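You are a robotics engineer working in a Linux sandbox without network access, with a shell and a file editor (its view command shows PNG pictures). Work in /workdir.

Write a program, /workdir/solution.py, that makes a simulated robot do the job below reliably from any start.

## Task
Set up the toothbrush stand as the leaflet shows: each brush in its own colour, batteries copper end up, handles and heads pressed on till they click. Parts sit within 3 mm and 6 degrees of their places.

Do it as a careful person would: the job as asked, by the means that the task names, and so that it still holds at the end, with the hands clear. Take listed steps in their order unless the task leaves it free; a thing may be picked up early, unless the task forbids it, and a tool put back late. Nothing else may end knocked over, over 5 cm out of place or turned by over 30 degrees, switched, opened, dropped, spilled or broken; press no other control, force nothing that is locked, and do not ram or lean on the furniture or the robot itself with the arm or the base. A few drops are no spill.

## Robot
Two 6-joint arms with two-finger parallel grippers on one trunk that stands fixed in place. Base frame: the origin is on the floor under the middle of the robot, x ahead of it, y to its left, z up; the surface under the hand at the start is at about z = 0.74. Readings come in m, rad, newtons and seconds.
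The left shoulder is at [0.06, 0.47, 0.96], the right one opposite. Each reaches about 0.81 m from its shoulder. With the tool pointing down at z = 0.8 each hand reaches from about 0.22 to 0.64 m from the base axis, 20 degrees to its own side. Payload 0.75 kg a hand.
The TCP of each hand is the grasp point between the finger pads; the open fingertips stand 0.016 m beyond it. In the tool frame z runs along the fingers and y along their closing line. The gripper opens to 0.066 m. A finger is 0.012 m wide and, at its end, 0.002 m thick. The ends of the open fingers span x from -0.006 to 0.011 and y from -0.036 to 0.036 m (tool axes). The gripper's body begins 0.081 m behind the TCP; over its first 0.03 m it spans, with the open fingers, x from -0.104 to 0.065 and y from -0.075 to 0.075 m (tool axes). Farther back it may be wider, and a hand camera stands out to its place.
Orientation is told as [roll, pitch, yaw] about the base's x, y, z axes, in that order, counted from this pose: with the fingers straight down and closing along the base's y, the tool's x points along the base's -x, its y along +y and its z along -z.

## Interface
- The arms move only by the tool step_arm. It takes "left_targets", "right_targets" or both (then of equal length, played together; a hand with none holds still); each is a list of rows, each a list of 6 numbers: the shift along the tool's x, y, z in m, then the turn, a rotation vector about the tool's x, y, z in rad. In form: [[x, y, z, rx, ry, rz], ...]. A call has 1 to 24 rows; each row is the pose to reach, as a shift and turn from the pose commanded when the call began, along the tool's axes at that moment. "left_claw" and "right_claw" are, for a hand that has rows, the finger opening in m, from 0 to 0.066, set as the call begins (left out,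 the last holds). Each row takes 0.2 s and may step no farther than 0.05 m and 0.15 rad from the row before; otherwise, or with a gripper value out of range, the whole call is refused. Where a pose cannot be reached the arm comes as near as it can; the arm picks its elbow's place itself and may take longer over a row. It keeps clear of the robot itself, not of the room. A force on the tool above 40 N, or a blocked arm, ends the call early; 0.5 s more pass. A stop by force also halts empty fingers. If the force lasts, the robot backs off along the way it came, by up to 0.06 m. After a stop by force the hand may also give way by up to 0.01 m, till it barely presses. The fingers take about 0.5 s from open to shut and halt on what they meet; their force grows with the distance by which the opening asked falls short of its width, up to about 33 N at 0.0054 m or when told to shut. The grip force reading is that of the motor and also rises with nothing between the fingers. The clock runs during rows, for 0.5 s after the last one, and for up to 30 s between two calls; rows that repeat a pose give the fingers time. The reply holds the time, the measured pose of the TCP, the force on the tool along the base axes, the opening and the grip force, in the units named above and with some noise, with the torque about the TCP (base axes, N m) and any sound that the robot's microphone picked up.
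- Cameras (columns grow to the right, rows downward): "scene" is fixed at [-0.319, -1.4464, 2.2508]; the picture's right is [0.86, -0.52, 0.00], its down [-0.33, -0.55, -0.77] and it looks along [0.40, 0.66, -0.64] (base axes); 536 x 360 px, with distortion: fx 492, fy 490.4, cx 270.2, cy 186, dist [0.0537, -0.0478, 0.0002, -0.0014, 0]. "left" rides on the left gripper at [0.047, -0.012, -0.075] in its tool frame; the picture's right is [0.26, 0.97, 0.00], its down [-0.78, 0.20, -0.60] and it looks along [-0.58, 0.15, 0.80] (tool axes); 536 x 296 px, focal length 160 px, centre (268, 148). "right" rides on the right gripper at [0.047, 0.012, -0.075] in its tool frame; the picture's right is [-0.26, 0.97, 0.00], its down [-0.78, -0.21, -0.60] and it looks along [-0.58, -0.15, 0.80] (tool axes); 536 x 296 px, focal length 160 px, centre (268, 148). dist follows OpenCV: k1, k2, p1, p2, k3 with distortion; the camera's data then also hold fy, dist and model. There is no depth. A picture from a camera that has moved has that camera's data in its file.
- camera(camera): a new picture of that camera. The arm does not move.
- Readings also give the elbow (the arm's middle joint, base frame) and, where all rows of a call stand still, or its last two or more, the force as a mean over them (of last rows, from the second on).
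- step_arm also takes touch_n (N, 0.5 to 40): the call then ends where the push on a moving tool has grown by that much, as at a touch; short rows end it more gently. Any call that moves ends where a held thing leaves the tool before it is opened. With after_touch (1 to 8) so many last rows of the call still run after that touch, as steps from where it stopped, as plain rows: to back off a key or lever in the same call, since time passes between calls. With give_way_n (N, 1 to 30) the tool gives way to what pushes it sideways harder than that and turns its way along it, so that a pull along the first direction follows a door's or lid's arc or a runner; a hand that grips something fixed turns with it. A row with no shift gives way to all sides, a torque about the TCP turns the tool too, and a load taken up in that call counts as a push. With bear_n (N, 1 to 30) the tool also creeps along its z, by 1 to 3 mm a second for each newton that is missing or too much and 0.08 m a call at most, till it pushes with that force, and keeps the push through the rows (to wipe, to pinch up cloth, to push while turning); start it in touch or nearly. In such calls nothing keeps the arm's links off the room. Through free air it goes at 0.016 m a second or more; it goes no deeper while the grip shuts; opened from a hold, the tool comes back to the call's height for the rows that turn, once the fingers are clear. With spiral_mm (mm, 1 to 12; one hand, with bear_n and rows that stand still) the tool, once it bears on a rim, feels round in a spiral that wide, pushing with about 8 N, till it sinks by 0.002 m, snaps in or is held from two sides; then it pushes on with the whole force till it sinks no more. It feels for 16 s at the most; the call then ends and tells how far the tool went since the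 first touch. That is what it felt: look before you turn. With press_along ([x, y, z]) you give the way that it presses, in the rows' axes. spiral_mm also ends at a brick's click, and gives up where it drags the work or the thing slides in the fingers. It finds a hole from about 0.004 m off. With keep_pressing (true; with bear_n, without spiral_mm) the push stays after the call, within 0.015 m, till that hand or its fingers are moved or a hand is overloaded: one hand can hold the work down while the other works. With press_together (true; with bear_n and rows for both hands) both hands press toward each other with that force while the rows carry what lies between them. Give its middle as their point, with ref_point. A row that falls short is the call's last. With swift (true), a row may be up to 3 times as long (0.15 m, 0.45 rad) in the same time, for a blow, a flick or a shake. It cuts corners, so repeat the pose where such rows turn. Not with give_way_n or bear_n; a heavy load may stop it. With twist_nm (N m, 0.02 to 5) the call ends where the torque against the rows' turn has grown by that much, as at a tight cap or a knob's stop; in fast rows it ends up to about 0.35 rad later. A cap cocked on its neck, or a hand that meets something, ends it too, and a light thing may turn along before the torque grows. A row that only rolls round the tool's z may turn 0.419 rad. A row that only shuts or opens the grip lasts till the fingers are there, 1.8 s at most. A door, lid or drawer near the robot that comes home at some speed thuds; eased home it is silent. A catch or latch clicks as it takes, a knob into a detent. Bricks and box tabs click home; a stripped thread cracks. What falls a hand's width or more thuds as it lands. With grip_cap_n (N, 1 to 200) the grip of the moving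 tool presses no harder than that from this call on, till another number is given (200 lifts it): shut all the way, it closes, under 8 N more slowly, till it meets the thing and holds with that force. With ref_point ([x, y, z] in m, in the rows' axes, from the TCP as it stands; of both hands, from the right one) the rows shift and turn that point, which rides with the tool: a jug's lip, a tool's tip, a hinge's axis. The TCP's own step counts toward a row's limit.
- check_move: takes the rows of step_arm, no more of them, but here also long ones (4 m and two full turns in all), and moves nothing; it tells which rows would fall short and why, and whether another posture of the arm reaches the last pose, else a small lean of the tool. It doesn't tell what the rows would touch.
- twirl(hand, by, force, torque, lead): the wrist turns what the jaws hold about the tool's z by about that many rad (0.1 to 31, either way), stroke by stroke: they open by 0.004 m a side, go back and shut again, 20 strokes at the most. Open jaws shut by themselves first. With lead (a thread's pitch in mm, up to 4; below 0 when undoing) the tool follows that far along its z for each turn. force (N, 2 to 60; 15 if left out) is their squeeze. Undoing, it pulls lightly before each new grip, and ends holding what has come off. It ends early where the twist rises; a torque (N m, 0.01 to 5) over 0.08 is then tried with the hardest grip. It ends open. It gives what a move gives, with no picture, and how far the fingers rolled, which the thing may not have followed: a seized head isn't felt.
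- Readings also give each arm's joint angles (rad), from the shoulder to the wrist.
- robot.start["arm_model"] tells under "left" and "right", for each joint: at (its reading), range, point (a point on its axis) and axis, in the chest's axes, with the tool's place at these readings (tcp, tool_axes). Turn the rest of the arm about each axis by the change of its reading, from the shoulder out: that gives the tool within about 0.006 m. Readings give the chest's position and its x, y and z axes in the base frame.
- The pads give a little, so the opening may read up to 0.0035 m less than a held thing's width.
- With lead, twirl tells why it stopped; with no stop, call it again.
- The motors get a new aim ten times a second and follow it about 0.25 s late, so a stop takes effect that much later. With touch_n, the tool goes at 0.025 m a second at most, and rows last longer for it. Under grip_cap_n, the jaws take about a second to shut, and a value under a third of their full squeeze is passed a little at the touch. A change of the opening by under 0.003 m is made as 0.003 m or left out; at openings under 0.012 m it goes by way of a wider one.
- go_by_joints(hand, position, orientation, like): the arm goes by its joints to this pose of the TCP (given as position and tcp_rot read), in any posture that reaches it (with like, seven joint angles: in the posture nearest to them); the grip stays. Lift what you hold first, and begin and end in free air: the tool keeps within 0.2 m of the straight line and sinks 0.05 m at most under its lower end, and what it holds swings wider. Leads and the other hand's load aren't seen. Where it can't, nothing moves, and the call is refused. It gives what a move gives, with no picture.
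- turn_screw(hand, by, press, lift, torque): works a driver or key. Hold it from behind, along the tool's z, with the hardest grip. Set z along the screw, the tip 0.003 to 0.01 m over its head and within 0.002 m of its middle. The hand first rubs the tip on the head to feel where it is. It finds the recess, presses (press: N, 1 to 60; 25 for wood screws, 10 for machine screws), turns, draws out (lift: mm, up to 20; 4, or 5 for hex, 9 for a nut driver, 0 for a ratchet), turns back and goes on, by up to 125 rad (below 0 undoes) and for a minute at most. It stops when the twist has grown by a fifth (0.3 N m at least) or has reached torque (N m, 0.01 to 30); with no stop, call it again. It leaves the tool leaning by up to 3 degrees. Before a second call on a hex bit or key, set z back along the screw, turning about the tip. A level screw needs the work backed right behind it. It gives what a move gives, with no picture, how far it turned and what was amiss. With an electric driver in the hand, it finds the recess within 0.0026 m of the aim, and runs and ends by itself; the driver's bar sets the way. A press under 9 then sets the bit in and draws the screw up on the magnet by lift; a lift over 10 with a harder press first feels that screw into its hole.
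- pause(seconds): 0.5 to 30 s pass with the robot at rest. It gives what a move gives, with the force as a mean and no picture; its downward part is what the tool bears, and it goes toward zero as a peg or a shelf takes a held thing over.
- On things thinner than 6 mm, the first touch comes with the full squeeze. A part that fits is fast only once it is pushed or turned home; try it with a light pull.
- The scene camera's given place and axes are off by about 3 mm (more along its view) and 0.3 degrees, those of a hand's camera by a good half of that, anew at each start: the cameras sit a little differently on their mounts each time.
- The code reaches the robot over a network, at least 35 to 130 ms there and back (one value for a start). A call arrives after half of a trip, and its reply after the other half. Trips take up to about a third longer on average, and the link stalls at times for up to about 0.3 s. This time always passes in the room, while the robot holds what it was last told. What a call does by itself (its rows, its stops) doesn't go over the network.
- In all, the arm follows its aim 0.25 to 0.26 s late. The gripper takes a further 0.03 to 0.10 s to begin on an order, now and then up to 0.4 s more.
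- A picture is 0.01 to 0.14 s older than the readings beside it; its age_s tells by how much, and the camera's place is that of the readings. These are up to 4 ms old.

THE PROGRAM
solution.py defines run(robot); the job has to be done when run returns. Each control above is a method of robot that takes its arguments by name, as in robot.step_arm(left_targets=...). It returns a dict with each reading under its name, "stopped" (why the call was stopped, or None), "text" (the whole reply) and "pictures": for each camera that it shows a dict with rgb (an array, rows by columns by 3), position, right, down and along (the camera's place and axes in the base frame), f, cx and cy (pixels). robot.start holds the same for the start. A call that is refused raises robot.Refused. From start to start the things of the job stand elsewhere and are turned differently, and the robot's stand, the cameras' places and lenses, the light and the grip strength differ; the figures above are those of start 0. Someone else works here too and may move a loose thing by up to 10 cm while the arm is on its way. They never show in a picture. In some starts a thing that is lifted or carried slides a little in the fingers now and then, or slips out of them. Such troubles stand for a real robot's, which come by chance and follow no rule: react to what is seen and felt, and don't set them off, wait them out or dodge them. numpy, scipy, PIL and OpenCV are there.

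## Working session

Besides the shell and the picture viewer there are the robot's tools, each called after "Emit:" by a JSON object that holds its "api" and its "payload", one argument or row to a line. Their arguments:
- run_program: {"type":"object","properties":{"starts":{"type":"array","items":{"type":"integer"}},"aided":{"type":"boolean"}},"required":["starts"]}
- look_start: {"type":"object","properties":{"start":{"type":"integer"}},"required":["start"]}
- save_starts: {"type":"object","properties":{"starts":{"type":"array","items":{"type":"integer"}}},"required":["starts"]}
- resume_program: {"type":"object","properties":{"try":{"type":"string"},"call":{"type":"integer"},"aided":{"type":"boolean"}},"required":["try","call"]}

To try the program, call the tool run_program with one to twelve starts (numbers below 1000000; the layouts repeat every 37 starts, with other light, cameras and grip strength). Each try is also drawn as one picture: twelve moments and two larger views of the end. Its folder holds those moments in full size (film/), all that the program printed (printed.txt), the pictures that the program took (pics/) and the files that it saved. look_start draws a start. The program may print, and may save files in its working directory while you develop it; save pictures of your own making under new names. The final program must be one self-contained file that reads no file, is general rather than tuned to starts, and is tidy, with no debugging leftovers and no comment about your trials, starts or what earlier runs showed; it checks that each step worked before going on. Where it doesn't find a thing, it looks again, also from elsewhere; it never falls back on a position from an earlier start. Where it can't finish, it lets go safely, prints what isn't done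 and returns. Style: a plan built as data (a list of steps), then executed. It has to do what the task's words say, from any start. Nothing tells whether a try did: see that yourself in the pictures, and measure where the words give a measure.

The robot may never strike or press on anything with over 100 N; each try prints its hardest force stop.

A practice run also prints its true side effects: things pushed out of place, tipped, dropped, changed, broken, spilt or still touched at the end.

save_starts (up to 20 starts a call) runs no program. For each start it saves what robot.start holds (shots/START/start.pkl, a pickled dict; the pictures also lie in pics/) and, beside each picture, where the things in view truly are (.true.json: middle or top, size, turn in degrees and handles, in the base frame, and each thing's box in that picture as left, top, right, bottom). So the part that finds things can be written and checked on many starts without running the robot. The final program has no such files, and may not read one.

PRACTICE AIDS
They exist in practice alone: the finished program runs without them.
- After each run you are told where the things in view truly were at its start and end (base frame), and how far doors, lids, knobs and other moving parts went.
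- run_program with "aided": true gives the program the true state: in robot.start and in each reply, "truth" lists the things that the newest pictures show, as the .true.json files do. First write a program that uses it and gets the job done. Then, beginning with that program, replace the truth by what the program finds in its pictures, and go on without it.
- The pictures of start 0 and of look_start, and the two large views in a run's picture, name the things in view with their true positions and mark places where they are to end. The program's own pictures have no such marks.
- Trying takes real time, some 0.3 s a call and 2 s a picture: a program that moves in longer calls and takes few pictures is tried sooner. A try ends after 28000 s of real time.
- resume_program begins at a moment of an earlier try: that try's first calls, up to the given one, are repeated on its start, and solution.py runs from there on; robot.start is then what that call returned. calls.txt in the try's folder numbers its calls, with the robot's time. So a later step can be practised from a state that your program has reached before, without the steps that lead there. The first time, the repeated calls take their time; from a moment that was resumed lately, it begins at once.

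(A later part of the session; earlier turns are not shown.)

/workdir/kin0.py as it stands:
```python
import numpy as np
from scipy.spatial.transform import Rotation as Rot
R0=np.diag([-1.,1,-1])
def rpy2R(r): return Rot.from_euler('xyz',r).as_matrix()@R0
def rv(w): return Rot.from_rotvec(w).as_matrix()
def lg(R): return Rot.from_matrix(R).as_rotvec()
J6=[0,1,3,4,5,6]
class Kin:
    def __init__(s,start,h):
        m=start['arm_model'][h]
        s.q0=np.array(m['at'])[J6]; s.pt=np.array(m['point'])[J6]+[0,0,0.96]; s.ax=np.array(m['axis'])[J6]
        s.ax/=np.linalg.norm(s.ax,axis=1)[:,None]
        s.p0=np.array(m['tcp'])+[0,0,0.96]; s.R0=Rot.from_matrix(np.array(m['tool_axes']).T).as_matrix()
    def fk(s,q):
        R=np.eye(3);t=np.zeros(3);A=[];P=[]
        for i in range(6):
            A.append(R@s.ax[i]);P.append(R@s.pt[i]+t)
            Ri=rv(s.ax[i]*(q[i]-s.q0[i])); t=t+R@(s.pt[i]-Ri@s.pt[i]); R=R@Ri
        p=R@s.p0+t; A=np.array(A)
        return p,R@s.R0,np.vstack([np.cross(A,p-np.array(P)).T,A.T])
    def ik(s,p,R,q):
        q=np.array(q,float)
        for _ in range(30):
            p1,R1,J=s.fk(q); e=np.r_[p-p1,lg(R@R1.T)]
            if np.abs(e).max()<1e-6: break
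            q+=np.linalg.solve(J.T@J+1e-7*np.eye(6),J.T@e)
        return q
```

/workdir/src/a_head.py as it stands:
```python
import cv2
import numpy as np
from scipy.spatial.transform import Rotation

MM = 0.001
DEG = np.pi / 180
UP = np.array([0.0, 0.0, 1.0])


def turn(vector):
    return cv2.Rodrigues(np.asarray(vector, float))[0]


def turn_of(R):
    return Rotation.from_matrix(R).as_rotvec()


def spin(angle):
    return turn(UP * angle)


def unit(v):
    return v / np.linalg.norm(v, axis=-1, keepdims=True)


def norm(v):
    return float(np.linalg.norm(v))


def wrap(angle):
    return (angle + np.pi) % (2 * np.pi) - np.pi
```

```bash
cd /workdir; cat > c3.py <<'E'
import pickle,numpy as np
from kin0 import *
np.set_printoptions(precision=2,suppress=True,linewidth=200)
st,log=pickle.load(open('runs/007_start9/log.pkl','rb'))
for h in ('left','right'):
    K=Kin(st,h); D=[]
    for e in log:
        if e['h']!=h: continue
        r=e['r'];q=np.array(r[h+'_joint angles'])[J6];p=np.array(r[h+'_position']);R=rpy2R(r[h+'_tcp_rot'])
        qc=K.ik(e['p'],e['R'],q);p1,R1,J=K.fk(q)
        D.append((q,qc-q,J,np.array(r[h+'_contact_force']),np.array(r[h+'_torque']),p-p1,lg(R@R1.T)))
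    print('noise p',np.std([d[5] for d in D],0)*1e3,'rot',np.std([d[6] for d in D],0)*1e3)
    Q=np.array([d[0] for d in D]);E=np.array([d[1] for d in D]);dq=np.diff(Q,axis=0)
    for j in range(6):
        a=E[1:][dq[:,j]>.004,j]*1e3;b=E[1:][dq[:,j]<-.004,j]*1e3
        print(h,j,'pos %.1f+-%.1f neg %.1f+-%.1f'%(np.median(a),a.std(),np.median(b),b.std()),len(a),len(b))
    for name,f in (('pinv',lambda J:np.linalg.pinv(J[:3].T)),('inv',lambda J:np.linalg.inv(J.T)[:3]),('3',lambda J:np.c_[np.linalg.inv(J[:3,:3].T),np.zeros((3,3))])):
        A=np.vstack([np.c_[-f(d[2])*d[1],-f(d[2])] for d in D]);y=np.concatenate([d[3] for d in D])
        x=np.linalg.lstsq(A,y,rcond=None)[0];print(name,x,np.std(A@x-y))
    T=np.array([d[2][3:].T@d[4] for d in D]); print('torque on joints vs e',[np.polyfit(E[:,j],T[:,j],1).round(2).tolist() for j in range(6)],[np.corrcoef(E[:,j],T[:,j])[0,1].round(2) for j in range(6)])
E
python3 c3.py
```

```text
noise p [0.27 0.29 0.38] rot [1.24 0.83 1.  ]
left 0 pos 3.4+-0.9 neg -3.7+-1.0 20 15
left 1 pos 7.3+-2.9 neg -32.2+-2.5 14 18
left 2 pos 7.7+-2.9 neg -7.8+-4.8 28 30
left 3 pos 6.2+-1.9 neg -8.8+-4.7 7 5
left 4 pos -6.5+-2.9 neg -15.4+-2.2 26 30
left 5 pos 6.1+-4.6 neg -2.9+-2.6 17 20
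pinv [     75.45      90.61     493.47     -58.74     184.   -242634.87      -1.14      -4.27       9.33       4.91     -12.62    4434.93] 2.7252407345892378
inv [111.09 105.32 120.96 106.71  12.94 -32.62   3.96  -2.62  -3.55  -6.45  -3.43  -4.08] 2.623329232606687
3 [113.27  91.43 189.19   0.    -0.     0.     0.01   0.65  -0.14   0.     0.     0.  ] 3.388280008163643
torque on joints vs e [[1.5, -0.0], [-3.43, -0.02], [25.46, 0.02], [-10.54, 0.03], [-47.43, -0.47], [-0.08, -0.0]] [np.float64(0.06), np.float64(-0.18), np.float64(0.67), np.float64(-0.7), np.float64(-0.84), np.float64(-0.01)]
noise p [0.28 0.28 0.4 ] rot [0.96 0.87 1.12]
right 0 pos 2.1+-1.1 neg -3.4+-1.1 17 18
right 1 pos 7.1+-1.6 neg -32.0+-5.7 14 15
right 2 pos 11.4+-4.3 neg -3.3+-2.4 32 30
right 3 pos 3.8+-2.2 neg -3.1+-6.3 5 7
right 4 pos -10.6+-2.3 neg -19.8+-2.8 29 29
right 5 pos 9.1+-3.6 neg 1.3+-3.5 18 15
pinv [     80.28      90.08     546.35    -185.97      55.17 -118730.14      -0.6       -1.17       0.86       1.65      -3.86    1225.32] 2.4270710588017077
inv [ 17.16  94.99 156.5   55.34  74.32  49.05  -0.89  -3.18  -4.55   1.47  -2.44   1.55] 1.7341921409717462
3 [ 88.86  71.91 272.76   0.     0.     0.     0.09   0.33  -1.25   0.     0.     0.  ] 2.809651096610708
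torque on joints vs e [[9.16, 0.01], [-5.29, -0.07], [26.68, -0.11], [-13.49, 0.0], [-53.65, -0.82], [-0.98, 0.01]] [np.float64(0.34), np.float64(-0.27), np.float64(0.7), np.float64(-0.65), np.float64(-0.9), np.float64(-0.11)]
```

```bash
cd /workdir; cat > src/b_arm.py <<'E'

# ---------------------------------------------------------------- arms

DOWN = np.diag([-1.0, 1.0, -1.0])
JOINTS = [0, 1, 3, 4, 5, 6]
SAG = np.array([0, -12.5, 2, 0, -13, 0]) * 1e-3
PLAY = np.array([3.2, 19.5, 7.5, 4.0, 4.5, 4.0]) * 1e-3
STICK = np.array([0.7, 1.5, 1.8, 2.0, 2.0, 2.5]) * 1e-3


class Trouble(Exception):
    """A step did not work."""


def tool_axes(heading, lean):
    """Fingers pointing down, then leant forward by `lean` toward `heading`."""
    return spin(heading) @ turn([0, -lean, 0]) @ DOWN


class Arm:
    """One arm. Its moves are in true coordinates and make up for joint friction."""

    def __init__(self, robot, side):
        self.robot, self.side = robot, side
        self.sign = 1 if side == "left" else -1
        model = robot.start["arm_model"][side]
        chest = np.array(robot.start["chest position"])
        self.zero = np.array(model["at"])[JOINTS]
        self.limits = np.array(model["range"])[JOINTS]
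        self.points = np.array(model["point"])[JOINTS] + chest
        self.axes = unit(np.array(model["axis"])[JOINTS])
        self.tcp = np.array(model["tcp"]) + chest
        self.tool = Rotation.from_matrix(np.array(model["tool_axes"]).T).as_matrix()
        self.shoulder = self.points[1]
        self.errors = np.zeros(12)  # joint offsets, then the camera's shift and turn on its mount
        self.gain = np.ones(3)
        self.read(robot.start)
        self.command = self.q.copy()
        self.friction = np.c_[SAG, PLAY]  # per joint: middle and half width of the dead band
        self.friction_cov = np.array([np.diag([0.01 ** 2, (0.2 * d) ** 2]) for d in PLAY])

    def forward(self, q):
        R, t, axes, points = np.eye(3), np.zeros(3), [], []
        for axis, point, angle in zip(self.axes, self.points, q - self.zero):
            axes.append(R @ axis)
            points.append(R @ point + t)
            R = R @ turn(axis * angle)
            t = points[-1] - R @ point
        p = R @ self.tcp + t
        return p, R @ self.tool, np.c_[np.cross(axes, p - np.array(points)), axes].T

    def inverse(self, p, R, q):
        """Joint angles near q for a pose, or None if out of reach."""
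        for _ in range(40):
            p1, R1, J = self.forward(q)
            miss = np.r_[p - p1, 0.3 * turn_of(R @ R1.T)]
            if norm(miss) < 2e-5:
                return q
            J[3:] *= 0.3
            step = np.linalg.solve(J.T @ J + 1e-5 * np.eye(6), J.T @ miss)
            q = np.clip(q + step / max(1, norm(step) / 0.5), *self.limits.T)
        return None

    def read(self, reply):
        self.reply = reply
        q = np.array(reply[self.side + "_joint angles"])[JOINTS]
        p, R, J = self.forward(q)
        told = Rotation.from_euler("xyz", reply[self.side + "_tcp_rot"]).as_matrix() @ DOWN
        weight = np.array([5, 5, 5, 1.5, 1.5, 1.5])
        miss = np.r_[reply[self.side + "_position"] - p, turn_of(told @ R.T)] * weight
        J = J * weight[:, None]
        self.q = q + np.linalg.solve(J.T @ J + 0.3 * np.eye(6), J.T @ miss)
        self.gap = reply[self.side + "_finger_gap"]

    def pose(self):
        return self.forward(self.q + self.errors[:6])[:2]

    def joints_for(self, p, R, near=None):
        q = self.inverse(p, R, (self.q if near is None else near) + self.errors[:6])
        if q is None:
            raise Trouble("a pose is out of the %s arm's reach" % self.side)
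        return q - self.errors[:6]

    def send(self, commands, claw=None, **options):
        """Play joint commands as rows of step_arm."""
        path = [self.command]
        for q in commands:
            (p0, R0, _), (p1, R1, _) = self.forward(path[-1]), self.forward(q)
            n = int(max(norm(p1 - p0) / 0.044, norm(turn_of(R1 @ R0.T)) / 0.135)) + 1
            path += list(np.linspace(path[-1], q, n + 1)[1:])
        if claw is not None:
            options[self.side + "_claw"] = float(np.clip(claw, 0, 0.066))
        heard = ""
        for i in range(1, len(path), 24):
            p0, R0, _ = self.forward(self.command)
            poses = [self.forward(q) for q in path[i:i + 24]]
            rows = [np.r_[(p - p0) @ R0, turn_of(R0.T @ R)].tolist() for p, R, _ in poses]
            self.read(self.robot.step_arm(**{self.side + "_targets": rows}, **options))
            self.command = path[i:i + 24][-1]
            heard += self.reply["text"]
            if self.reply["stopped"]:
                self.lose_command()
                break
        return heard

    def lose_command(self):
        self.command = self.q + self.friction[:, 0]
        self.friction_cov[:, 0, 0] += self.friction[:, 1] ** 2

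    def follow(self, path, claw=None, free=True, **options):
        """Lead the joints along a path, each command ahead by the joint's dead band."""
        middle, play = self.friction.T
        side = np.clip((self.command - self.q - middle) / play, -1, 1)
        start, last, commands = self.q, self.q, []
        for q in path:
            side = np.clip(side + (q - last) / 4e-4, -1, 1)
            commands.append(q + middle + play * side)
            last = q
        heard = self.send(commands + commands[-1:], claw, **options)
        if free and not self.reply["stopped"]:
            for j in np.flatnonzero(np.abs(side) == 1):
                cov, h = self.friction_cov[j], np.array([1, side[j]])
                cov[0, 0] += 0.5 * STICK[j] ** 2 + (0.01 * norm(path[-1] - start)) ** 2
                k = cov @ h / (h @ cov @ h + STICK[j] ** 2)
                self.friction[j] += k * (self.command[j] - self.q[j] - h @ self.friction[j])
                cov -= np.outer(k, h @ cov)
            self.friction[:, 1] = np.clip(self.friction[:, 1], 0.3 * PLAY, 2 * PLAY)
        return heard

    def line(self, p, R, step=0.02, start=None):
        """Joint path along a straight line."""
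        q = self.q if start is None else start
        p0, R0, _ = self.forward(q + self.errors[:6])
        w = turn_of(R @ R0.T)
        n = int(max(norm(p - p0) / step, norm(w) / (5 * step))) + 1
        path = []
        for t in np.arange(1, n + 1) / n:
            q = self.joints_for(p0 + t * (p - p0), turn(t * w) @ R0, q)
            path.append(q)
        return path

    def move(self, p, R=None, step=0.02, claw=None, within=None):
        """Straight move; with `within`, corrected until the TCP is that near."""
        p, R = np.asarray(p, float), self.pose()[1] if R is None else R
        self.follow(self.line(p, R, step), claw)
        for _ in range(4 if within else 0):
            if norm(self.pose()[0] - p) < within:
                break
            self.follow(self.line(p, R, step))
E
cat > x_run.py <<'E'
import pickle
def run(robot):
    A={h:Arm(robot,h) for h in ('left','right')}
    log=[]
    def mv(a,p,hd,ln,pic=None,claw=None):
        p=np.array(p);R=tool_axes(hd*DEG,ln*DEG); a.move(p,R,step=0.03,claw=claw)
        e=[norm(a.pose()[0]-p)*1e3]
        if pic:
            log.append(dict(h=a.side,q=a.q.copy(),tag=pic,gap=a.gap,pic=robot.camera(camera=a.side)['pictures'][a.side]))
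        errs.append(e[0])
    errs=[]
    L,R=A['left'],A['right']
    mv(R,[0.36,-0.30,1.02],0,0,'tray')
    mv(L,[0.42,0.30,1.02],0,10,'tray')
    for a,s in ((L,1),(R,-1)):
        mv(a,[0.44,s*0.08,1.0],-s*10,15,'stand',0.066)
        mv(a,[0.44,s*0.06,0.90],-s*15,25,'stand')
        mv(a,[0.47,s*0.10,0.92],-s*50,25,'stand')
        mv(a,[0.44,0.0,0.88],s*15,35,'stand')
        mv(a,[0.40,s*0.04,0.86],-s*20,45,'stand')
        mv(a,[0.40,s*0.2,1.0],0,10)
        if s>0:
            mv(a,[0.53,0.40,0.96],0,25,'tray')
            mv(a,[0.44,0.38,0.90],0,20,'tray')
            mv(a,[0.40,0.35,1.0],0,10)
        else:
            mv(a,[0.42,-0.28,0.98],0,15,'tray')
            mv(a,[0.35,-0.28,0.90],0,10,'tray')
    print(np.round(errs,1))
    # small-step precision
    rng=np.random.default_rng(0)
    for a,s in ((R,-1),):
        p=np.array([0.3,s*0.03,0.88]);Rr=tool_axes(-s*.4,.3); a.move(p+[0,0,.1],Rr); a.move(p,Rr); E=[]
        for k in range(6):
            p=p+rng.normal(0,.002,3); e=[]
            for i in range(3): a.move(p,Rr); e.append(norm(a.pose()[0]-p)*1e3)
            E.append(e)
        print(np.round(E,1).tolist())
    for a in A.values(): print((a.friction.T*1e3).round(1).tolist())
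    pickle.dump((robot.start,log),open('log.pkl','wb'))
E
cat src/a_head.py src/b_arm.py x_run.py > solution.py
```

```text
(no output)
```

Emit:
{"api": "run_program", "payload": {
  "starts": [1,13,20,8,27,28],
  "aided": true
}}

```text
start 1: the program ran to its end; ended at 65 s after 55 calls; force stops 0; side effects: none; picture: runs/008_start1/film.png
truly, at the start (base frame, m): toothbrush stand middle [0.607, 0.042, 0.755], turned -89.0 degrees; sand timer middle [0.761, 0.383, 0.79], turned -70.0 degrees; mint toothpaste tube middle [0.637, -0.272, 0.81], turned -89.0 degrees; rinsing beaker middle [0.721, 0.491, 0.788], turned -70.0 degrees; battery cup middle [0.648, 0.372, 0.769], turned -70.0 degrees; toothbrush battery middle [0.519, 0.461, 0.773], turned -70.0 degrees; battery cup middle [0.604, 0.492, 0.769], turned -70.0 degrees; toothbrush battery middle [0.541, 0.401, 0.773], turned -70.0 degrees; battery cup middle [0.67, 0.312, 0.769], turned -70.0 degrees; toothbrush battery middle [0.563, 0.341, 0.773], turned -70.0 degrees; battery cup middle [0.626, 0.432, 0.769], turned -70.0 degrees; toothbrush battery middle [0.585, 0.281, 0.773], turned -70.0 degrees; brush handle middle [0.531, -0.242, 0.8], turned -89.0 degrees; brush handle middle [0.533, -0.37, 0.8], turned -89.0 degrees; brush handle middle [0.531, -0.178, 0.8], turned -89.0 degrees; brush head middle [0.424, -0.243, 0.785], turned -89.0 degrees
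truly, at the end (base frame, m): toothbrush stand middle [0.607, 0.042, 0.755], turned -89.0 degrees; sand timer middle [0.761, 0.383, 0.79], turned -70.0 degrees; mint toothpaste tube middle [0.637, -0.272, 0.81], turned -89.0 degrees; rinsing beaker middle [0.721, 0.491, 0.788], turned -70.0 degrees; battery cup middle [0.648, 0.372, 0.769], turned -70.0 degrees; toothbrush battery middle [0.519, 0.461, 0.773], turned -70.0 degrees; battery cup middle [0.604, 0.492, 0.769], turned -70.0 degrees; toothbrush battery middle [0.541, 0.401, 0.773], turned -70.0 degrees; battery cup middle [0.67, 0.312, 0.769], turned -70.0 degrees; toothbrush battery middle [0.563, 0.341, 0.773], turned -70.0 degrees; battery cup middle [0.626, 0.432, 0.769], turned -70.0 degrees; toothbrush battery middle [0.585, 0.281, 0.773], turned -70.0 degrees; brush handle middle [0.531, -0.242, 0.8], turned -89.0 degrees; brush head middle [0.426, -0.371, 0.785], turned -89.0 degrees; brush handle middle [0.533, -0.37, 0.8], turned -89.0 degrees; brush head middle [0.425, -0.307, 0.785], turned -89.0 degrees
[4.7 5.7 5.8 1.2 2.3 1.6 2.9 5.1 2.1 3.6 3.2 6.3 2.2 5.9 2.9 1.3 2.5 1.9
 3.3]
[[4.0, 0.8, 2.1], [1.5, 1.7, 0.2], [2.1, 0.4, 1.3], [1.0, 0.5, 1.6], [1.0, 1.4, 0.5], [1.9, 0.6, 1.3]]
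[[7.7, 9.9, -8.1, -4.6, 1.0, 5.2], [3.2, 14.9, 8.8, 3.9, 4.8, 3.9]]
[[1.2, -9.3, 1.6, 2.1, -4.7, 2.1], [1.9, 19.7, 8.8, 3.5, 4.1, 3.4]]

start 13: the program ran to its end; ended at 67 s after 55 calls; force stops 0; side effects: none; picture: runs/008_start13/film.png
truly, at the start (base frame, m): toothbrush stand middle [0.591, 0.046, 0.755], turned -104.0 degrees; sand timer middle [0.746, 0.36, 0.79], turned -85.0 degrees; mint toothpaste tube middle [0.64, -0.28, 0.81], turned -90.0 degrees; rinsing beaker middle [0.737, 0.475, 0.788], turned -85.0 degrees; battery cup middle [0.634, 0.379, 0.769], turned -85.0 degrees; toothbrush battery middle [0.534, 0.499, 0.773], turned -85.0 degrees; battery cup middle [0.624, 0.507, 0.769], turned -85.0 degrees; toothbrush battery middle [0.539, 0.435, 0.773], turned -85.0 degrees; battery cup middle [0.64, 0.315, 0.769], turned -85.0 degrees; toothbrush battery middle [0.545, 0.372, 0.773], turned -85.0 degrees; battery cup middle [0.629, 0.443, 0.769], turned -85.0 degrees; toothbrush battery middle [0.55, 0.308, 0.773], turned -85.0 degrees; brush handle middle [0.535, -0.248, 0.8], turned -90.0 degrees; brush head middle [0.428, -0.376, 0.785], turned -90.0 degrees; brush handle middle [0.535, -0.376, 0.8], turned -90.0 degrees; brush head middle [0.428, -0.312, 0.785], turned -90.0 degrees
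truly, at the end (base frame, m): toothbrush stand middle [0.591, 0.046, 0.755], turned -104.0 degrees; sand timer middle [0.746, 0.36, 0.79], turned -85.0 degrees; mint toothpaste tube middle [0.64, -0.28, 0.81], turned -90.0 degrees; rinsing beaker middle [0.737, 0.475, 0.788], turned -85.0 degrees; battery cup middle [0.634, 0.379, 0.769], turned -85.0 degrees; toothbrush battery middle [0.534, 0.499, 0.773], turned -85.0 degrees; battery cup middle [0.624, 0.507, 0.769], turned -85.0 degrees; toothbrush battery middle [0.539, 0.435, 0.773], turned -85.0 degrees; battery cup middle [0.64, 0.315, 0.769], turned -85.0 degrees; toothbrush battery middle [0.545, 0.372, 0.773], turned -85.0 degrees; battery cup middle [0.629, 0.443, 0.769], turned -85.0 degrees; toothbrush battery middle [0.55, 0.308, 0.773], turned -85.0 degrees; brush handle middle [0.535, -0.248, 0.8], turned -90.0 degrees; brush head middle [0.428, -0.376, 0.785], turned -90.0 degrees; brush handle middle [0.535, -0.376, 0.8], turned -90.0 degrees; brush head middle [0.428, -0.312, 0.785], turned -90.0 degrees
[3.5 2.8 3.7 1.6 1.  2.9 3.7 2.8 4.2 1.  3.5 2.9 1.8 4.4 4.9 1.2 3.7 3.1
 2.2]
[[2.6, 1.8, 0.1], [1.3, 1.1, 0.9], [0.9, 1.3, 1.1], [1.0, 1.0, 1.9], [0.8, 1.6, 0.7], [1.1, 0.9, 0.9]]
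[[3.0, -0.0, -2.5, -13.6, -2.3, 4.0], [3.0, 17.1, 7.0, 4.1, 3.9, 3.7]]
[[-0.5, -5.9, -2.4, 0.2, 1.7, -1.7], [2.1, 19.4, 6.3, 2.6, 2.1, 3.2]]

start 20: the program ran to its end; ended at 65 s after 55 calls; force stops 0; side effects: none; picture: runs/008_start20/film.png
truly, at the start (base frame, m): toothbrush stand middle [0.555, 0.054, 0.755], turned -83.0 degrees; sand timer middle [0.741, 0.385, 0.79], turned -75.0 degrees; mint toothpaste tube middle [0.631, -0.271, 0.81], turned -91.0 degrees; rinsing beaker middle [0.712, 0.497, 0.788], turned -75.0 degrees; battery cup middle [0.628, 0.385, 0.769], turned -75.0 degrees; battery cup middle [0.595, 0.509, 0.769], turned -75.0 degrees; battery cup middle [0.644, 0.323, 0.769], turned -75.0 degrees; toothbrush battery middle [0.541, 0.362, 0.773], turned -75.0 degrees; battery cup middle [0.611, 0.447, 0.769], turned -75.0 degrees; toothbrush battery middle [0.557, 0.3, 0.773], turned -75.0 degrees; brush handle middle [0.527, -0.236, 0.8], turned -91.0 degrees; brush head middle [0.417, -0.362, 0.785], turned -91.0 degrees; brush handle middle [0.524, -0.364, 0.8], turned -91.0 degrees; brush head middle [0.419, -0.298, 0.785], turned -91.0 degrees; brush handle middle [0.529, -0.172, 0.8], turned -91.0 degrees; brush head middle [0.42, -0.234, 0.785], turned -91.0 degrees
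truly, at the end (base frame, m): toothbrush stand middle [0.555, 0.054, 0.755], turned -83.0 degrees; sand timer middle [0.741, 0.385, 0.79], turned -75.0 degrees; mint toothpaste tube middle [0.631, -0.271, 0.81], turned -91.0 degrees; rinsing beaker middle [0.712, 0.497, 0.788], turned -75.0 degrees; battery cup middle [0.628, 0.385, 0.769], turned -75.0 degrees; toothbrush battery middle [0.508, 0.486, 0.773], turned -75.0 degrees; battery cup middle [0.595, 0.509, 0.769], turned -75.0 degrees; toothbrush battery middle [0.524, 0.424, 0.773], turned -75.0 degrees; battery cup middle [0.644, 0.323, 0.769], turned -75.0 degrees; toothbrush battery middle [0.541, 0.362, 0.773], turned -75.0 degrees; battery cup middle [0.611, 0.447, 0.769], turned -75.0 degrees; toothbrush battery middle [0.557, 0.3, 0.773], turned -75.0 degrees; brush handle middle [0.527, -0.236, 0.8], turned -91.0 degrees; brush head middle [0.417, -0.362, 0.785], turned -91.0 degrees; brush handle middle [0.524, -0.364, 0.8], turned -91.0 degrees; brush head middle [0.419, -0.298, 0.785], turned -91.0 degrees
[5.8 1.9 1.4 0.7 2.5 2.  3.1 2.9 3.6 2.3 2.1 6.1 2.3 3.1 4.  0.4 2.5 2.5
 6.1]
[[4.6, 2.9, 2.5], [1.8, 3.3, 0.9], [1.6, 0.8, 1.6], [0.6, 0.8, 1.0], [0.7, 0.5, 1.4], [1.3, 1.4, 0.9]]
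[[6.5, 0.6, -4.4, -13.9, -2.2, 10.6], [3.2, 15.7, 6.2, 3.9, 4.1, 4.0]]
[[-0.4, -4.7, -3.2, 3.5, 3.3, -1.9], [2.6, 19.0, 9.3, 2.2, 4.0, 2.6]]

start 8: the program ran to its end; ended at 69 s after 55 calls; force stops 0; side effects: none; picture: runs/008_start8/film.png
truly, at the start (base frame, m): toothbrush stand middle [0.552, 0.026, 0.755], turned -87.0 degrees; sand timer middle [0.772, 0.332, 0.79], turned -85.0 degrees; mint toothpaste tube middle [0.632, -0.263, 0.81], turned -89.0 degrees; rinsing beaker middle [0.761, 0.446, 0.788], turned -85.0 degrees; battery cup middle [0.66, 0.349, 0.769], turned -85.0 degrees; toothbrush battery middle [0.558, 0.469, 0.773], turned -85.0 degrees; battery cup middle [0.648, 0.477, 0.769], turned -85.0 degrees; toothbrush battery middle [0.564, 0.405, 0.773], turned -85.0 degrees; battery cup middle [0.665, 0.286, 0.769], turned -85.0 degrees; toothbrush battery middle [0.57, 0.341, 0.773], turned -85.0 degrees; battery cup middle [0.654, 0.413, 0.769], turned -85.0 degrees; toothbrush battery middle [0.576, 0.277, 0.773], turned -85.0 degrees; brush handle middle [0.527, -0.232, 0.8], turned -89.0 degrees; brush head middle [0.421, -0.361, 0.785], turned -89.0 degrees; brush handle middle [0.528, -0.36, 0.8], turned -89.0 degrees; brush head middle [0.42, -0.297, 0.785], turned -89.0 degrees
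truly, at the end (base frame, m): toothbrush stand middle [0.552, 0.026, 0.755], turned -87.0 degrees; sand timer middle [0.772, 0.332, 0.79], turned -85.0 degrees; mint toothpaste tube middle [0.632, -0.263, 0.81], turned -89.0 degrees; rinsing beaker middle [0.761, 0.446, 0.788], turned -85.0 degrees; battery cup middle [0.66, 0.349, 0.769], turned -85.0 degrees; toothbrush battery middle [0.558, 0.469, 0.773], turned -85.0 degrees; battery cup middle [0.648, 0.477, 0.769], turned -85.0 degrees; toothbrush battery middle [0.564, 0.405, 0.773], turned -85.0 degrees; battery cup middle [0.665, 0.286, 0.769], turned -85.0 degrees; toothbrush battery middle [0.57, 0.341, 0.773], turned -85.0 degrees; battery cup middle [0.654, 0.413, 0.769], turned -85.0 degrees; toothbrush battery middle [0.576, 0.277, 0.773], turned -85.0 degrees; brush handle middle [0.527, -0.232, 0.8], turned -89.0 degrees; brush head middle [0.421, -0.361, 0.785], turned -89.0 degrees; brush handle middle [0.528, -0.36, 0.8], turned -89.0 degrees; brush head middle [0.42, -0.297, 0.785], turned -89.0 degrees
[1.6 5.2 6.4 2.3 1.4 5.8 4.3 9.1 4.8 4.1 3.3 4.1 3.9 6.3 3.8 3.4 4.7 3.8
 3.2]
[[1.7, 2.0, 2.8], [1.3, 1.0, 1.6], [0.4, 1.2, 1.8], [1.2, 0.6, 0.2], [0.8, 1.9, 0.6], [1.2, 1.1, 1.1]]
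[[-5.8, 0.6, -9.8, 20.1, -0.8, -12.8], [2.9, 18.8, 9.0, 3.1, 4.7, 3.3]]
[[-1.2, -6.2, -1.3, 7.2, -1.7, -5.9], [2.2, 19.9, 5.6, 2.6, 3.9, 2.6]]

start 27: the program ran to its end; ended at 71 s after 55 calls; force stops 0; side effects: none; picture: runs/008_start27/film.png
truly, at the start (base frame, m): toothbrush stand middle [0.545, 0.081, 0.755], turned -89.0 degrees; sand timer middle [0.719, 0.348, 0.79], turned -84.0 degrees; mint toothpaste tube middle [0.64, -0.28, 0.81], turned -90.0 degrees; rinsing beaker middle [0.707, 0.463, 0.788], turned -84.0 degrees; battery cup middle [0.607, 0.364, 0.769], turned -84.0 degrees; toothbrush battery middle [0.503, 0.482, 0.773], turned -84.0 degrees; battery cup middle [0.593, 0.492, 0.769], turned -84.0 degrees; toothbrush battery middle [0.51, 0.418, 0.773], turned -84.0 degrees; battery cup middle [0.613, 0.301, 0.769], turned -84.0 degrees; toothbrush battery middle [0.517, 0.355, 0.773], turned -84.0 degrees; battery cup middle [0.6, 0.428, 0.769], turned -84.0 degrees; toothbrush battery middle [0.524, 0.291, 0.773], turned -84.0 degrees; brush handle middle [0.535, -0.248, 0.8], turned -90.0 degrees; brush head middle [0.428, -0.376, 0.785], turned -90.0 degrees; brush handle middle [0.535, -0.376, 0.8], turned -90.0 degrees; brush head middle [0.428, -0.312, 0.785], turned -90.0 degrees
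truly, at the end (base frame, m): toothbrush stand middle [0.545, 0.081, 0.755], turned -89.0 degrees; sand timer middle [0.719, 0.348, 0.79], turned -84.0 degrees; mint toothpaste tube middle [0.64, -0.28, 0.81], turned -90.0 degrees; rinsing beaker middle [0.707, 0.463, 0.788], turned -84.0 degrees; battery cup middle [0.607, 0.364, 0.769], turned -84.0 degrees; toothbrush battery middle [0.503, 0.482, 0.773], turned -84.0 degrees; battery cup middle [0.593, 0.492, 0.769], turned -84.0 degrees; toothbrush battery middle [0.51, 0.418, 0.773], turned -84.0 degrees; battery cup middle [0.613, 0.301, 0.769], turned -84.0 degrees; toothbrush battery middle [0.517, 0.355, 0.773], turned -84.0 degrees; battery cup middle [0.6, 0.428, 0.769], turned -84.0 degrees; toothbrush battery middle [0.524, 0.291, 0.773], turned -84.0 degrees; brush handle middle [0.535, -0.248, 0.8], turned -90.0 degrees; brush head middle [0.428, -0.376, 0.785], turned -90.0 degrees; brush handle middle [0.535, -0.376, 0.8], turned -90.0 degrees; brush head middle [0.428, -0.312, 0.785], turned -90.0 degrees
[4.  1.9 2.1 1.3 5.2 3.4 1.4 2.5 1.8 3.6 3.6 2.6 3.1 1.5 3.  3.7 3.6 4.5
 2. ]
[[4.0, 1.3, 2.6], [1.4, 0.4, 0.4], [1.8, 1.8, 1.4], [2.0, 0.5, 1.8], [0.2, 0.9, 0.3], [1.8, 1.9, 2.1]]
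[[10.3, -2.7, -6.7, -11.1, 6.3, 15.2], [3.0, 17.9, 7.1, 3.6, 4.1, 3.7]]
[[1.1, -6.1, -0.5, 1.8, -4.0, -1.3], [2.5, 19.1, 8.1, 2.3, 3.2, 3.5]]

start 28: the program ran to its end; ended at 69 s after 55 calls; force stops 0; side effects: none; picture: runs/008_start28/film.png
truly, at the start (base frame, m): toothbrush stand middle [0.554, 0.027, 0.755], turned -110.0 degrees; sand timer middle [0.76, 0.353, 0.79], turned -88.0 degrees; mint toothpaste tube middle [0.633, -0.283, 0.81], turned -93.0 degrees; rinsing beaker middle [0.755, 0.468, 0.788], turned -88.0 degrees; battery cup middle [0.649, 0.377, 0.769], turned -88.0 degrees; toothbrush battery middle [0.554, 0.501, 0.773], turned -88.0 degrees; battery cup middle [0.644, 0.505, 0.769], turned -88.0 degrees; toothbrush battery middle [0.556, 0.437, 0.773], turned -88.0 degrees; battery cup middle [0.651, 0.313, 0.769], turned -88.0 degrees; toothbrush battery middle [0.559, 0.373, 0.773], turned -88.0 degrees; battery cup middle [0.646, 0.441, 0.769], turned -88.0 degrees; toothbrush battery middle [0.561, 0.309, 0.773], turned -88.0 degrees; brush handle middle [0.53, -0.245, 0.8], turned -93.0 degrees; brush head middle [0.416, -0.367, 0.785], turned -93.0 degrees; brush handle middle [0.523, -0.373, 0.8], turned -93.0 degrees; brush head middle [0.419, -0.303, 0.785], turned -93.0 degrees
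truly, at the end (base frame, m): toothbrush stand middle [0.554, 0.027, 0.755], turned -110.0 degrees; sand timer middle [0.76, 0.353, 0.79], turned -88.0 degrees; mint toothpaste tube middle [0.633, -0.283, 0.81], turned -93.0 degrees; rinsing beaker middle [0.755, 0.468, 0.788], turned -88.0 degrees; battery cup middle [0.649, 0.377, 0.769], turned -88.0 degrees; toothbrush battery middle [0.554, 0.501, 0.773], turned -88.0 degrees; battery cup middle [0.644, 0.505, 0.769], turned -88.0 degrees; toothbrush battery middle [0.556, 0.437, 0.773], turned -88.0 degrees; battery cup middle [0.651, 0.313, 0.769], turned -88.0 degrees; toothbrush battery middle [0.559, 0.373, 0.773], turned -88.0 degrees; battery cup middle [0.646, 0.441, 0.769], turned -88.0 degrees; toothbrush battery middle [0.561, 0.309, 0.773], turned -88.0 degrees; brush handle middle [0.53, -0.245, 0.8], turned -93.0 degrees; brush head middle [0.416, -0.367, 0.785], turned -93.0 degrees; brush handle middle [0.523, -0.373, 0.8], turned -93.0 degrees; brush head middle [0.419, -0.303, 0.785], turned -93.0 degrees
[5.  4.2 4.8 1.2 1.8 1.5 1.4 4.1 1.8 1.3 1.5 6.6 1.9 5.9 4.2 0.3 2.4 0.7
 2.9]
[[2.4, 2.4, 1.3], [1.0, 1.3, 0.6], [1.3, 1.1, 1.3], [0.9, 0.9, 1.3], [0.7, 0.8, 1.5], [0.8, 0.9, 0.5]]
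[[-0.9, 2.3, -7.2, -8.2, 4.4, 0.3], [3.1, 15.7, 8.4, 3.7, 5.1, 3.7]]
[[-1.0, -8.6, 1.3, 1.7, -2.2, -1.7], [3.3, 17.0, 6.3, 2.8, 3.4, 2.9]]
```

```bash
cd /workdir; python3 - <<'E'
import pickle,numpy as np,cv2
ims=[]
for s,idx in ((13,(0,1,2,3,7,8)),(20,(9,10,11,12,14,15))):
    st,log=pickle.load(open(f'runs/008_start{s}/log.pkl','rb'))
    ims+=[log[i]['pic']['rgb'][::-1,::-1,::-1] for i in idx]
cv2.imwrite('v/a.png',np.vstack([np.hstack(ims[i:i+3]) for i in range(0,12,3)]))
E
```

```text
(no output)
```

View /workdir/v/a.png

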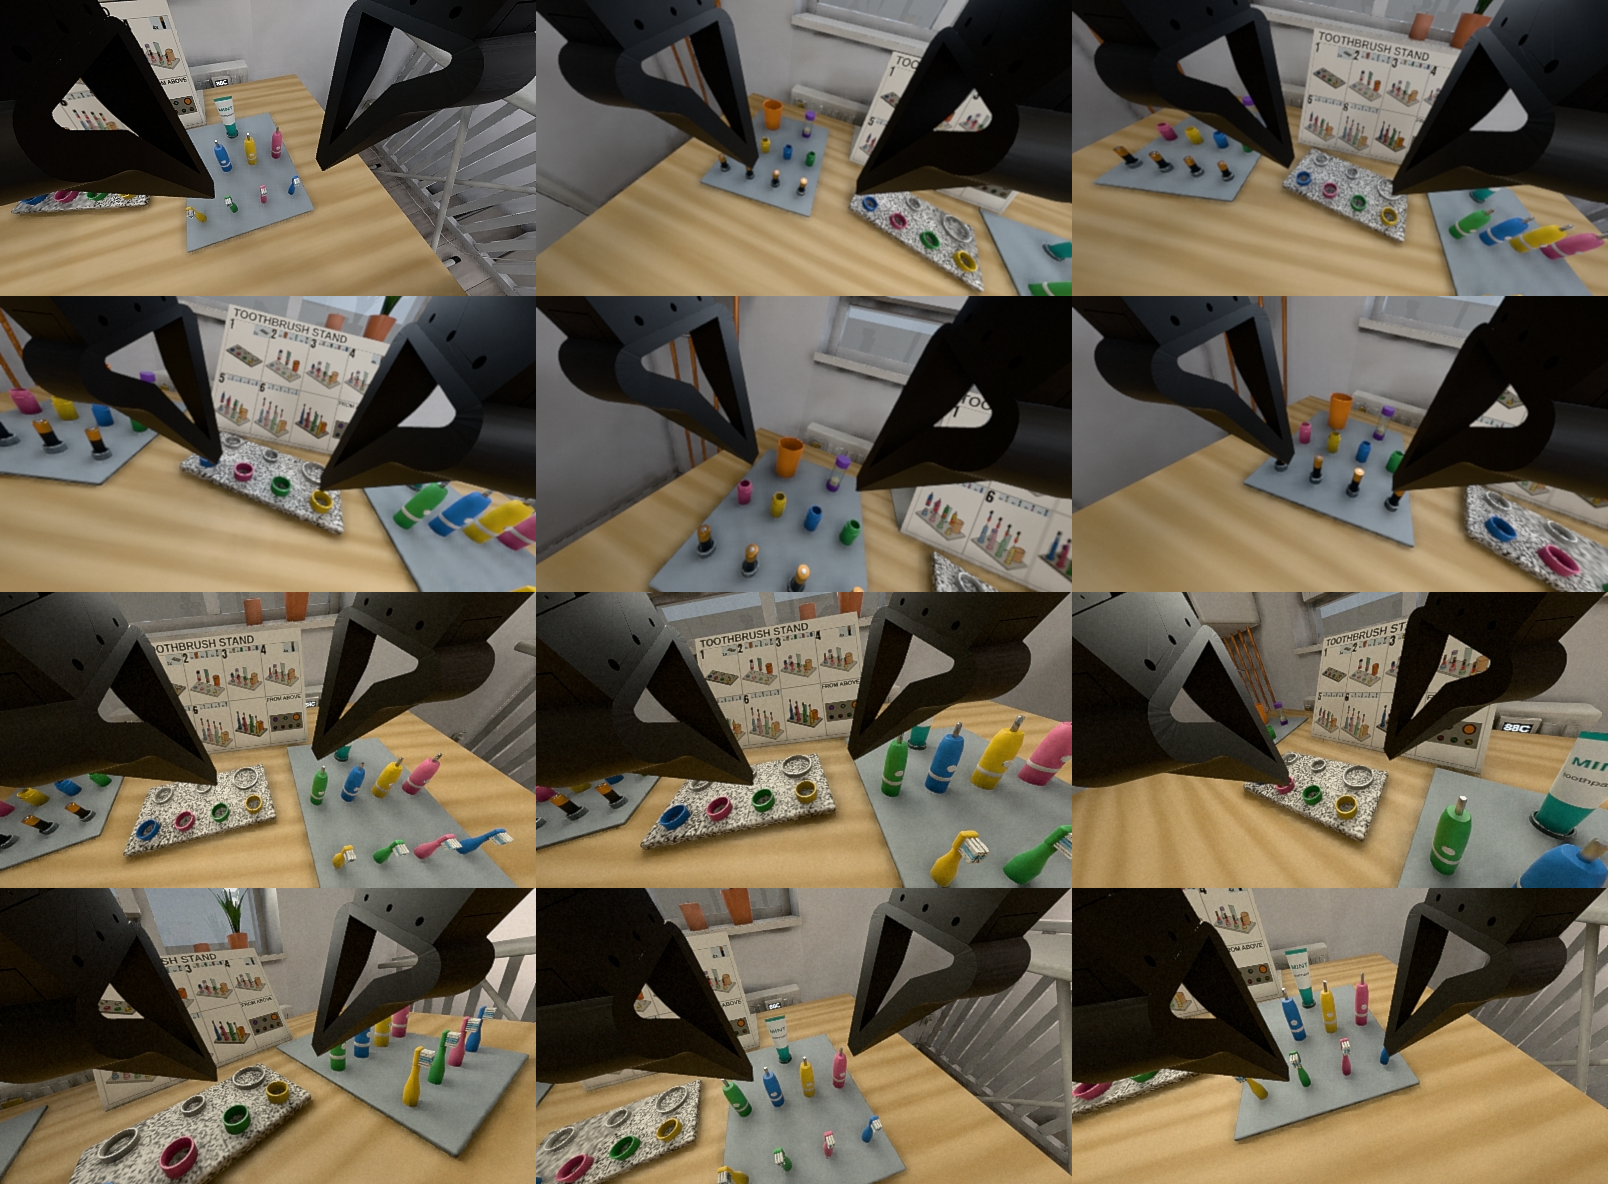

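```bash
cd /workdir; cat > x_run.py <<'E'
import pickle
def run(robot):
    A={h:Arm(robot,h) for h in ('left','right')}
    log=[]
    def mv(a,p,hd,ln,pic=None,claw=None):
        p=np.array(p);R=tool_axes(hd*DEG,ln*DEG); a.move(p,R,step=0.03,claw=claw)
        if pic: log.append(dict(h=a.side,q=a.q.copy(),tag=pic,gap=a.gap,pic=robot.camera(camera=a.side)['pictures'][a.side],other=[b.q.copy() for b in A.values() if b is not a][0]))
    L,R=A['left'],A['right']
    mv(R,[0.36,-0.30,1.02],0,0)
    mv(L,[0.42,0.30,1.02],0,10)
    for a,s in ((L,1),(R,-1)):
        mv(a,[0.44,s*0.04,1.0],-s*10,15,'stand',0.066)
        mv(a,[0.47,s*0.03,0.90],-s*15,25,'stand')
        mv(a,[0.50,0.06+s*0.04,0.92],-s*50,25,'stand')
        mv(a,[0.47,0.05,0.88],s*15,35,'stand')
        mv(a,[0.50,0.06,0.85],-s*20,35,'stand')
        mv(a,[0.40,s*0.2,1.0],0,10)
        if s>0:
            for p,hd,ln in (([.70,.37,.89],0,40),([.69,.43,.88],-25,40),([.70,.30,.88],10,42),([.60,.38,.85],0,20),([.60,.44,.85],-35,20),([.60,.31,.85],30,25),([.50,.38,.84],0,15),([.49,.32,.81],-20,15),([.49,.44,.81],20,15)):
                mv(a,p,hd,ln,'tray')
            mv(a,[0.40,0.35,1.0],0,10)
        else:
            for p,hd,ln in (([.62,-.28,.93],0,30),([.62,-.30,.92],60,30),([.62,-.26,.92],-50,30),([.51,-.28,.90],0,20),([.52,-.22,.89],50,20),([.52,-.36,.89],80,15),([.42,-.34,.87],80,15),([.41,-.25,.86],40,15),([.39,-.22,.82],0,10),([.39,-.31,.80],0,10),([.39,-.34,.84],-50,20)):
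                mv(a,p,hd,ln,'tray')
            mv(a,[0.36,-0.3,1.0],0,10)
    mv(L,[0.40,0.05,0.95],0,0,claw=0.03)
    mv(R,[0.40,-0.16,0.95],90,60,'grip')
    mv(R,[0.25,-0.14,0.95],55,60,'grip')
    mv(R,[0.40,-0.16,0.95],90,60)
    mv(L,[0.40,0.05,0.95],-90,0)
    mv(R,[0.40,-0.16,0.95],90,60,'grip')
    mv(L,[0.40,0.3,1.0],0,0)
    # raw small commands
    rng=np.random.default_rng(0); a=R; D=[]
    a.move([0.3,-0.03,0.98],tool_axes(.4,.3)); a.move([0.3,-0.03,0.88]); c0=a.command.copy(); d=np.zeros(6)
    for k in range(130):
        d=np.where(rng.random(6)<.7,d+rng.normal(0,1,6)*PLAY*rng.choice([.25,1.2],6),d); d=np.clip(d,-3*PLAY,3*PLAY)
        a.send([c0+d]*2); D.append((a.command.copy(),a.q.copy(),a.reply['time_s']))
    pickle.dump((robot.start,log,D),open('log.pkl','wb'))
E
cat src/a_head.py src/b_arm.py x_run.py > solution.py
```

```text
(no output)
```

Emit:
{"api": "run_program", "payload": {
  "starts": [0],
  "aided": true
}}

```text
start 0: the program crashed; ended at 49 s after 38 calls; force stops 0; side effects: none; picture: runs/009_start0/film.png
truly, at the start (base frame, m): toothbrush stand middle [0.559, 0.062, 0.755], turned -107.0 degrees; sand timer middle [0.728, 0.313, 0.79], turned -92.0 degrees; mint toothpaste tube middle [0.64, -0.28, 0.81], turned -90.0 degrees; rinsing beaker middle [0.732, 0.428, 0.788], turned -92.0 degrees; battery cup middle [0.619, 0.346, 0.769], turned -92.0 degrees; battery cup middle [0.624, 0.474, 0.769], turned -92.0 degrees; battery cup middle [0.616, 0.282, 0.769], turned -92.0 degrees; toothbrush battery middle [0.529, 0.349, 0.773], turned -92.0 degrees; battery cup middle [0.621, 0.41, 0.769], turned -92.0 degrees; toothbrush battery middle [0.526, 0.285, 0.773], turned -92.0 degrees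; brush handle middle [0.535, -0.248, 0.8], turned -90.0 degrees; brush head middle [0.428, -0.376, 0.785], turned -90.0 degrees; brush handle middle [0.535, -0.376, 0.8], turned -90.0 degrees; brush head middle [0.428, -0.312, 0.785], turned -90.0 degrees; brush handle middle [0.535, -0.184, 0.8], turned -90.0 degrees; brush head middle [0.428, -0.248, 0.785], turned -90.0 degrees
truly, at the end (base frame, m): toothbrush stand middle [0.559, 0.062, 0.755], turned -107.0 degrees; sand timer middle [0.728, 0.313, 0.79], turned -92.0 degrees; mint toothpaste tube middle [0.64, -0.28, 0.81], turned -90.0 degrees; rinsing beaker middle [0.732, 0.428, 0.788], turned -92.0 degrees; battery cup middle [0.619, 0.346, 0.769], turned -92.0 degrees; toothbrush battery middle [0.534, 0.477, 0.773], turned -92.0 degrees; battery cup middle [0.624, 0.474, 0.769], turned -92.0 degrees; toothbrush battery middle [0.531, 0.413, 0.773], turned -92.0 degrees; battery cup middle [0.616, 0.282, 0.769], turned -92.0 degrees; toothbrush battery middle [0.529, 0.349, 0.773], turned -92.0 degrees; battery cup middle [0.621, 0.41, 0.769], turned -92.0 degrees; toothbrush battery middle [0.526, 0.285, 0.773], turned -92.0 degrees; brush handle middle [0.535, -0.248, 0.8], turned -90.0 degrees; brush head middle [0.428, -0.376, 0.785], turned -90.0 degrees; brush handle middle [0.535, -0.376, 0.8], turned -90.0 degrees; brush head middle [0.428, -0.312, 0.785], turned -90.0 degrees
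Traceback (most recent call last):
  File "solution.py", line 196, in run
    mv(a,[0.47,0.05,0.88],s*15,35,'stand')
    ~~^^^^^^^^^^^^^^^^^^^^^^^^^^^^^^^^^^^^
  File "solution.py", line 187, in mv
    p=np.array(p);R=tool_axes(hd*DEG,ln*DEG); a.move(p,R,step=0.03,claw=claw)
                                              ~~~~~~^^^^^^^^^^^^^^^^^^^^^^^^^
  File "solution.py", line 177, in move
    self.follow(self.line(p, R, step), claw)
                ~~~~~~~~~^^^^^^^^^^^^
  File "solution.py", line 170, in line
    q = self.joints_for(p0 + t * (p - p0), turn(t * w) @ R0, q)
  File "solution.py", line 113, in joints_for
    raise Trouble("a pose is out of the %s arm's reach" % self.side)
<run_path>.Trouble: a pose is out of the right arm's reach
```

```bash
cd /workdir; python3 - <<'E'
s=open('x_run.py').read()
s=s.replace("mv(a,[0.47,0.05,0.88],s*15,35,'stand')","mv(a,[0.45,0.04 if s>0 else -0.02,0.88],s*10,35,'stand')").replace("mv(a,[0.50,0.06,0.85],-s*20,35,'stand')","mv(a,[0.48,0.06 if s>0 else 0.0,0.85],-s*20,35,'stand')").replace("[0.50,0.06+s*0.04,0.92]","[0.50,0.05+s*0.05,0.92]")
s=s.replace("p=np.array(p);R=tool_axes(hd*DEG,ln*DEG); a.move(p,R,step=0.03,claw=claw)","p=np.array(p);R=tool_axes(hd*DEG,ln*DEG)\n        try: a.move(p,R,step=0.03,claw=claw)\n        except Trouble: print('skip',p); return")
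open('x_run.py','w').write(s)
E
cat src/a_head.py src/b_arm.py x_run.py > solution.py
```

```text
(no output)
```

Emit:
{"api": "run_program", "payload": {
  "starts": [0],
  "aided": true
}}

```text
start 0: the program ran to its end; ended at 248 s after 207 calls; force stops 0; side effects: none; picture: runs/010_start0/film.png
truly, at the start (base frame, m): toothbrush stand middle [0.559, 0.062, 0.755], turned -107.0 degrees; sand timer middle [0.728, 0.313, 0.79], turned -92.0 degrees; mint toothpaste tube middle [0.64, -0.28, 0.81], turned -90.0 degrees; rinsing beaker middle [0.732, 0.428, 0.788], turned -92.0 degrees; battery cup middle [0.619, 0.346, 0.769], turned -92.0 degrees; battery cup middle [0.624, 0.474, 0.769], turned -92.0 degrees; battery cup middle [0.616, 0.282, 0.769], turned -92.0 degrees; toothbrush battery middle [0.529, 0.349, 0.773], turned -92.0 degrees; battery cup middle [0.621, 0.41, 0.769], turned -92.0 degrees; toothbrush battery middle [0.526, 0.285, 0.773], turned -92.0 degrees; brush handle middle [0.535, -0.248, 0.8], turned -90.0 degrees; brush head middle [0.428, -0.376, 0.785], turned -90.0 degrees; brush handle middle [0.535, -0.376, 0.8], turned -90.0 degrees; brush head middle [0.428, -0.312, 0.785], turned -90.0 degrees; brush handle middle [0.535, -0.184, 0.8], turned -90.0 degrees; brush head middle [0.428, -0.248, 0.785], turned -90.0 degrees
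truly, at the end (base frame, m): toothbrush stand middle [0.559, 0.062, 0.755], turned -107.0 degrees; sand timer middle [0.728, 0.313, 0.79], turned -92.0 degrees; mint toothpaste tube middle [0.64, -0.28, 0.81], turned -90.0 degrees; rinsing beaker middle [0.732, 0.428, 0.788], turned -92.0 degrees; battery cup middle [0.619, 0.346, 0.769], turned -92.0 degrees; toothbrush battery middle [0.534, 0.477, 0.773], turned -92.0 degrees; battery cup middle [0.624, 0.474, 0.769], turned -92.0 degrees; toothbrush battery middle [0.531, 0.413, 0.773], turned -92.0 degrees; battery cup middle [0.616, 0.282, 0.769], turned -92.0 degrees; toothbrush battery middle [0.529, 0.349, 0.773], turned -92.0 degrees; battery cup middle [0.621, 0.41, 0.769], turned -92.0 degrees; toothbrush battery middle [0.526, 0.285, 0.773], turned -92.0 degrees; brush handle middle [0.535, -0.248, 0.8], turned -90.0 degrees; brush head middle [0.428, -0.376, 0.785], turned -90.0 degrees; brush handle middle [0.535, -0.376, 0.8], turned -90.0 degrees; brush head middle [0.428, -0.312, 0.785], turned -90.0 degrees
skip [ 0.25 -0.14  0.95]
```

```bash
cd /workdir; python3 - <<'E'
import pickle,numpy as np,cv2
st,log,D=pickle.load(open(f'runs/010_start0/log.pkl','rb'))
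print([(i,e['h'][0],e['tag']) for i,e in enumerate(log)])
ims=[cv2.resize(log[i]['pic']['rgb'][::-1,::-1,::-1][y:y+170,130:400],None,fx=2,fy=2,interpolation=cv2.INTER_CUBIC) for i,y in ((5,126),(8,126),(12,126),(19,126),(20,126),(24,126),(25,126),(27,126),(28,100))]
a=np.vstack([np.hstack(ims[i:i+3]) for i in range(0,9,3)])
b=np.hstack([cv2.resize(log[i]['pic']['rgb'][::-1,::-1,::-1],(810,447)) for i in (-2,-1)])
cv2.imwrite('v/a.png',np.vstack([a,b]))
E
```

```text
[(0, 'l', 'stand'), (1, 'l', 'stand'), (2, 'l', 'stand'), (3, 'l', 'stand'), (4, 'l', 'stand'), (5, 'l', 'tray'), (6, 'l', 'tray'), (7, 'l', 'tray'), (8, 'l', 'tray'), (9, 'l', 'tray'), (10, 'l', 'tray'), (11, 'l', 'tray'), (12, 'l', 'tray'), (13, 'l', 'tray'), (14, 'r', 'stand'), (15, 'r', 'stand'), (16, 'r', 'stand'), (17, 'r', 'stand'), (18, 'r', 'stand'), (19, 'r', 'tray'), (20, 'r', 'tray'), (21, 'r', 'tray'), (22, 'r', 'tray'), (23, 'r', 'tray'), (24, 'r', 'tray'), (25, 'r', 'tray'), (26, 'r', 'tray'), (27, 'r', 'tray'), (28, 'r', 'tray'), (29, 'r', 'tray'), (30, 'r', 'grip'), (31, 'r', 'grip')]
```

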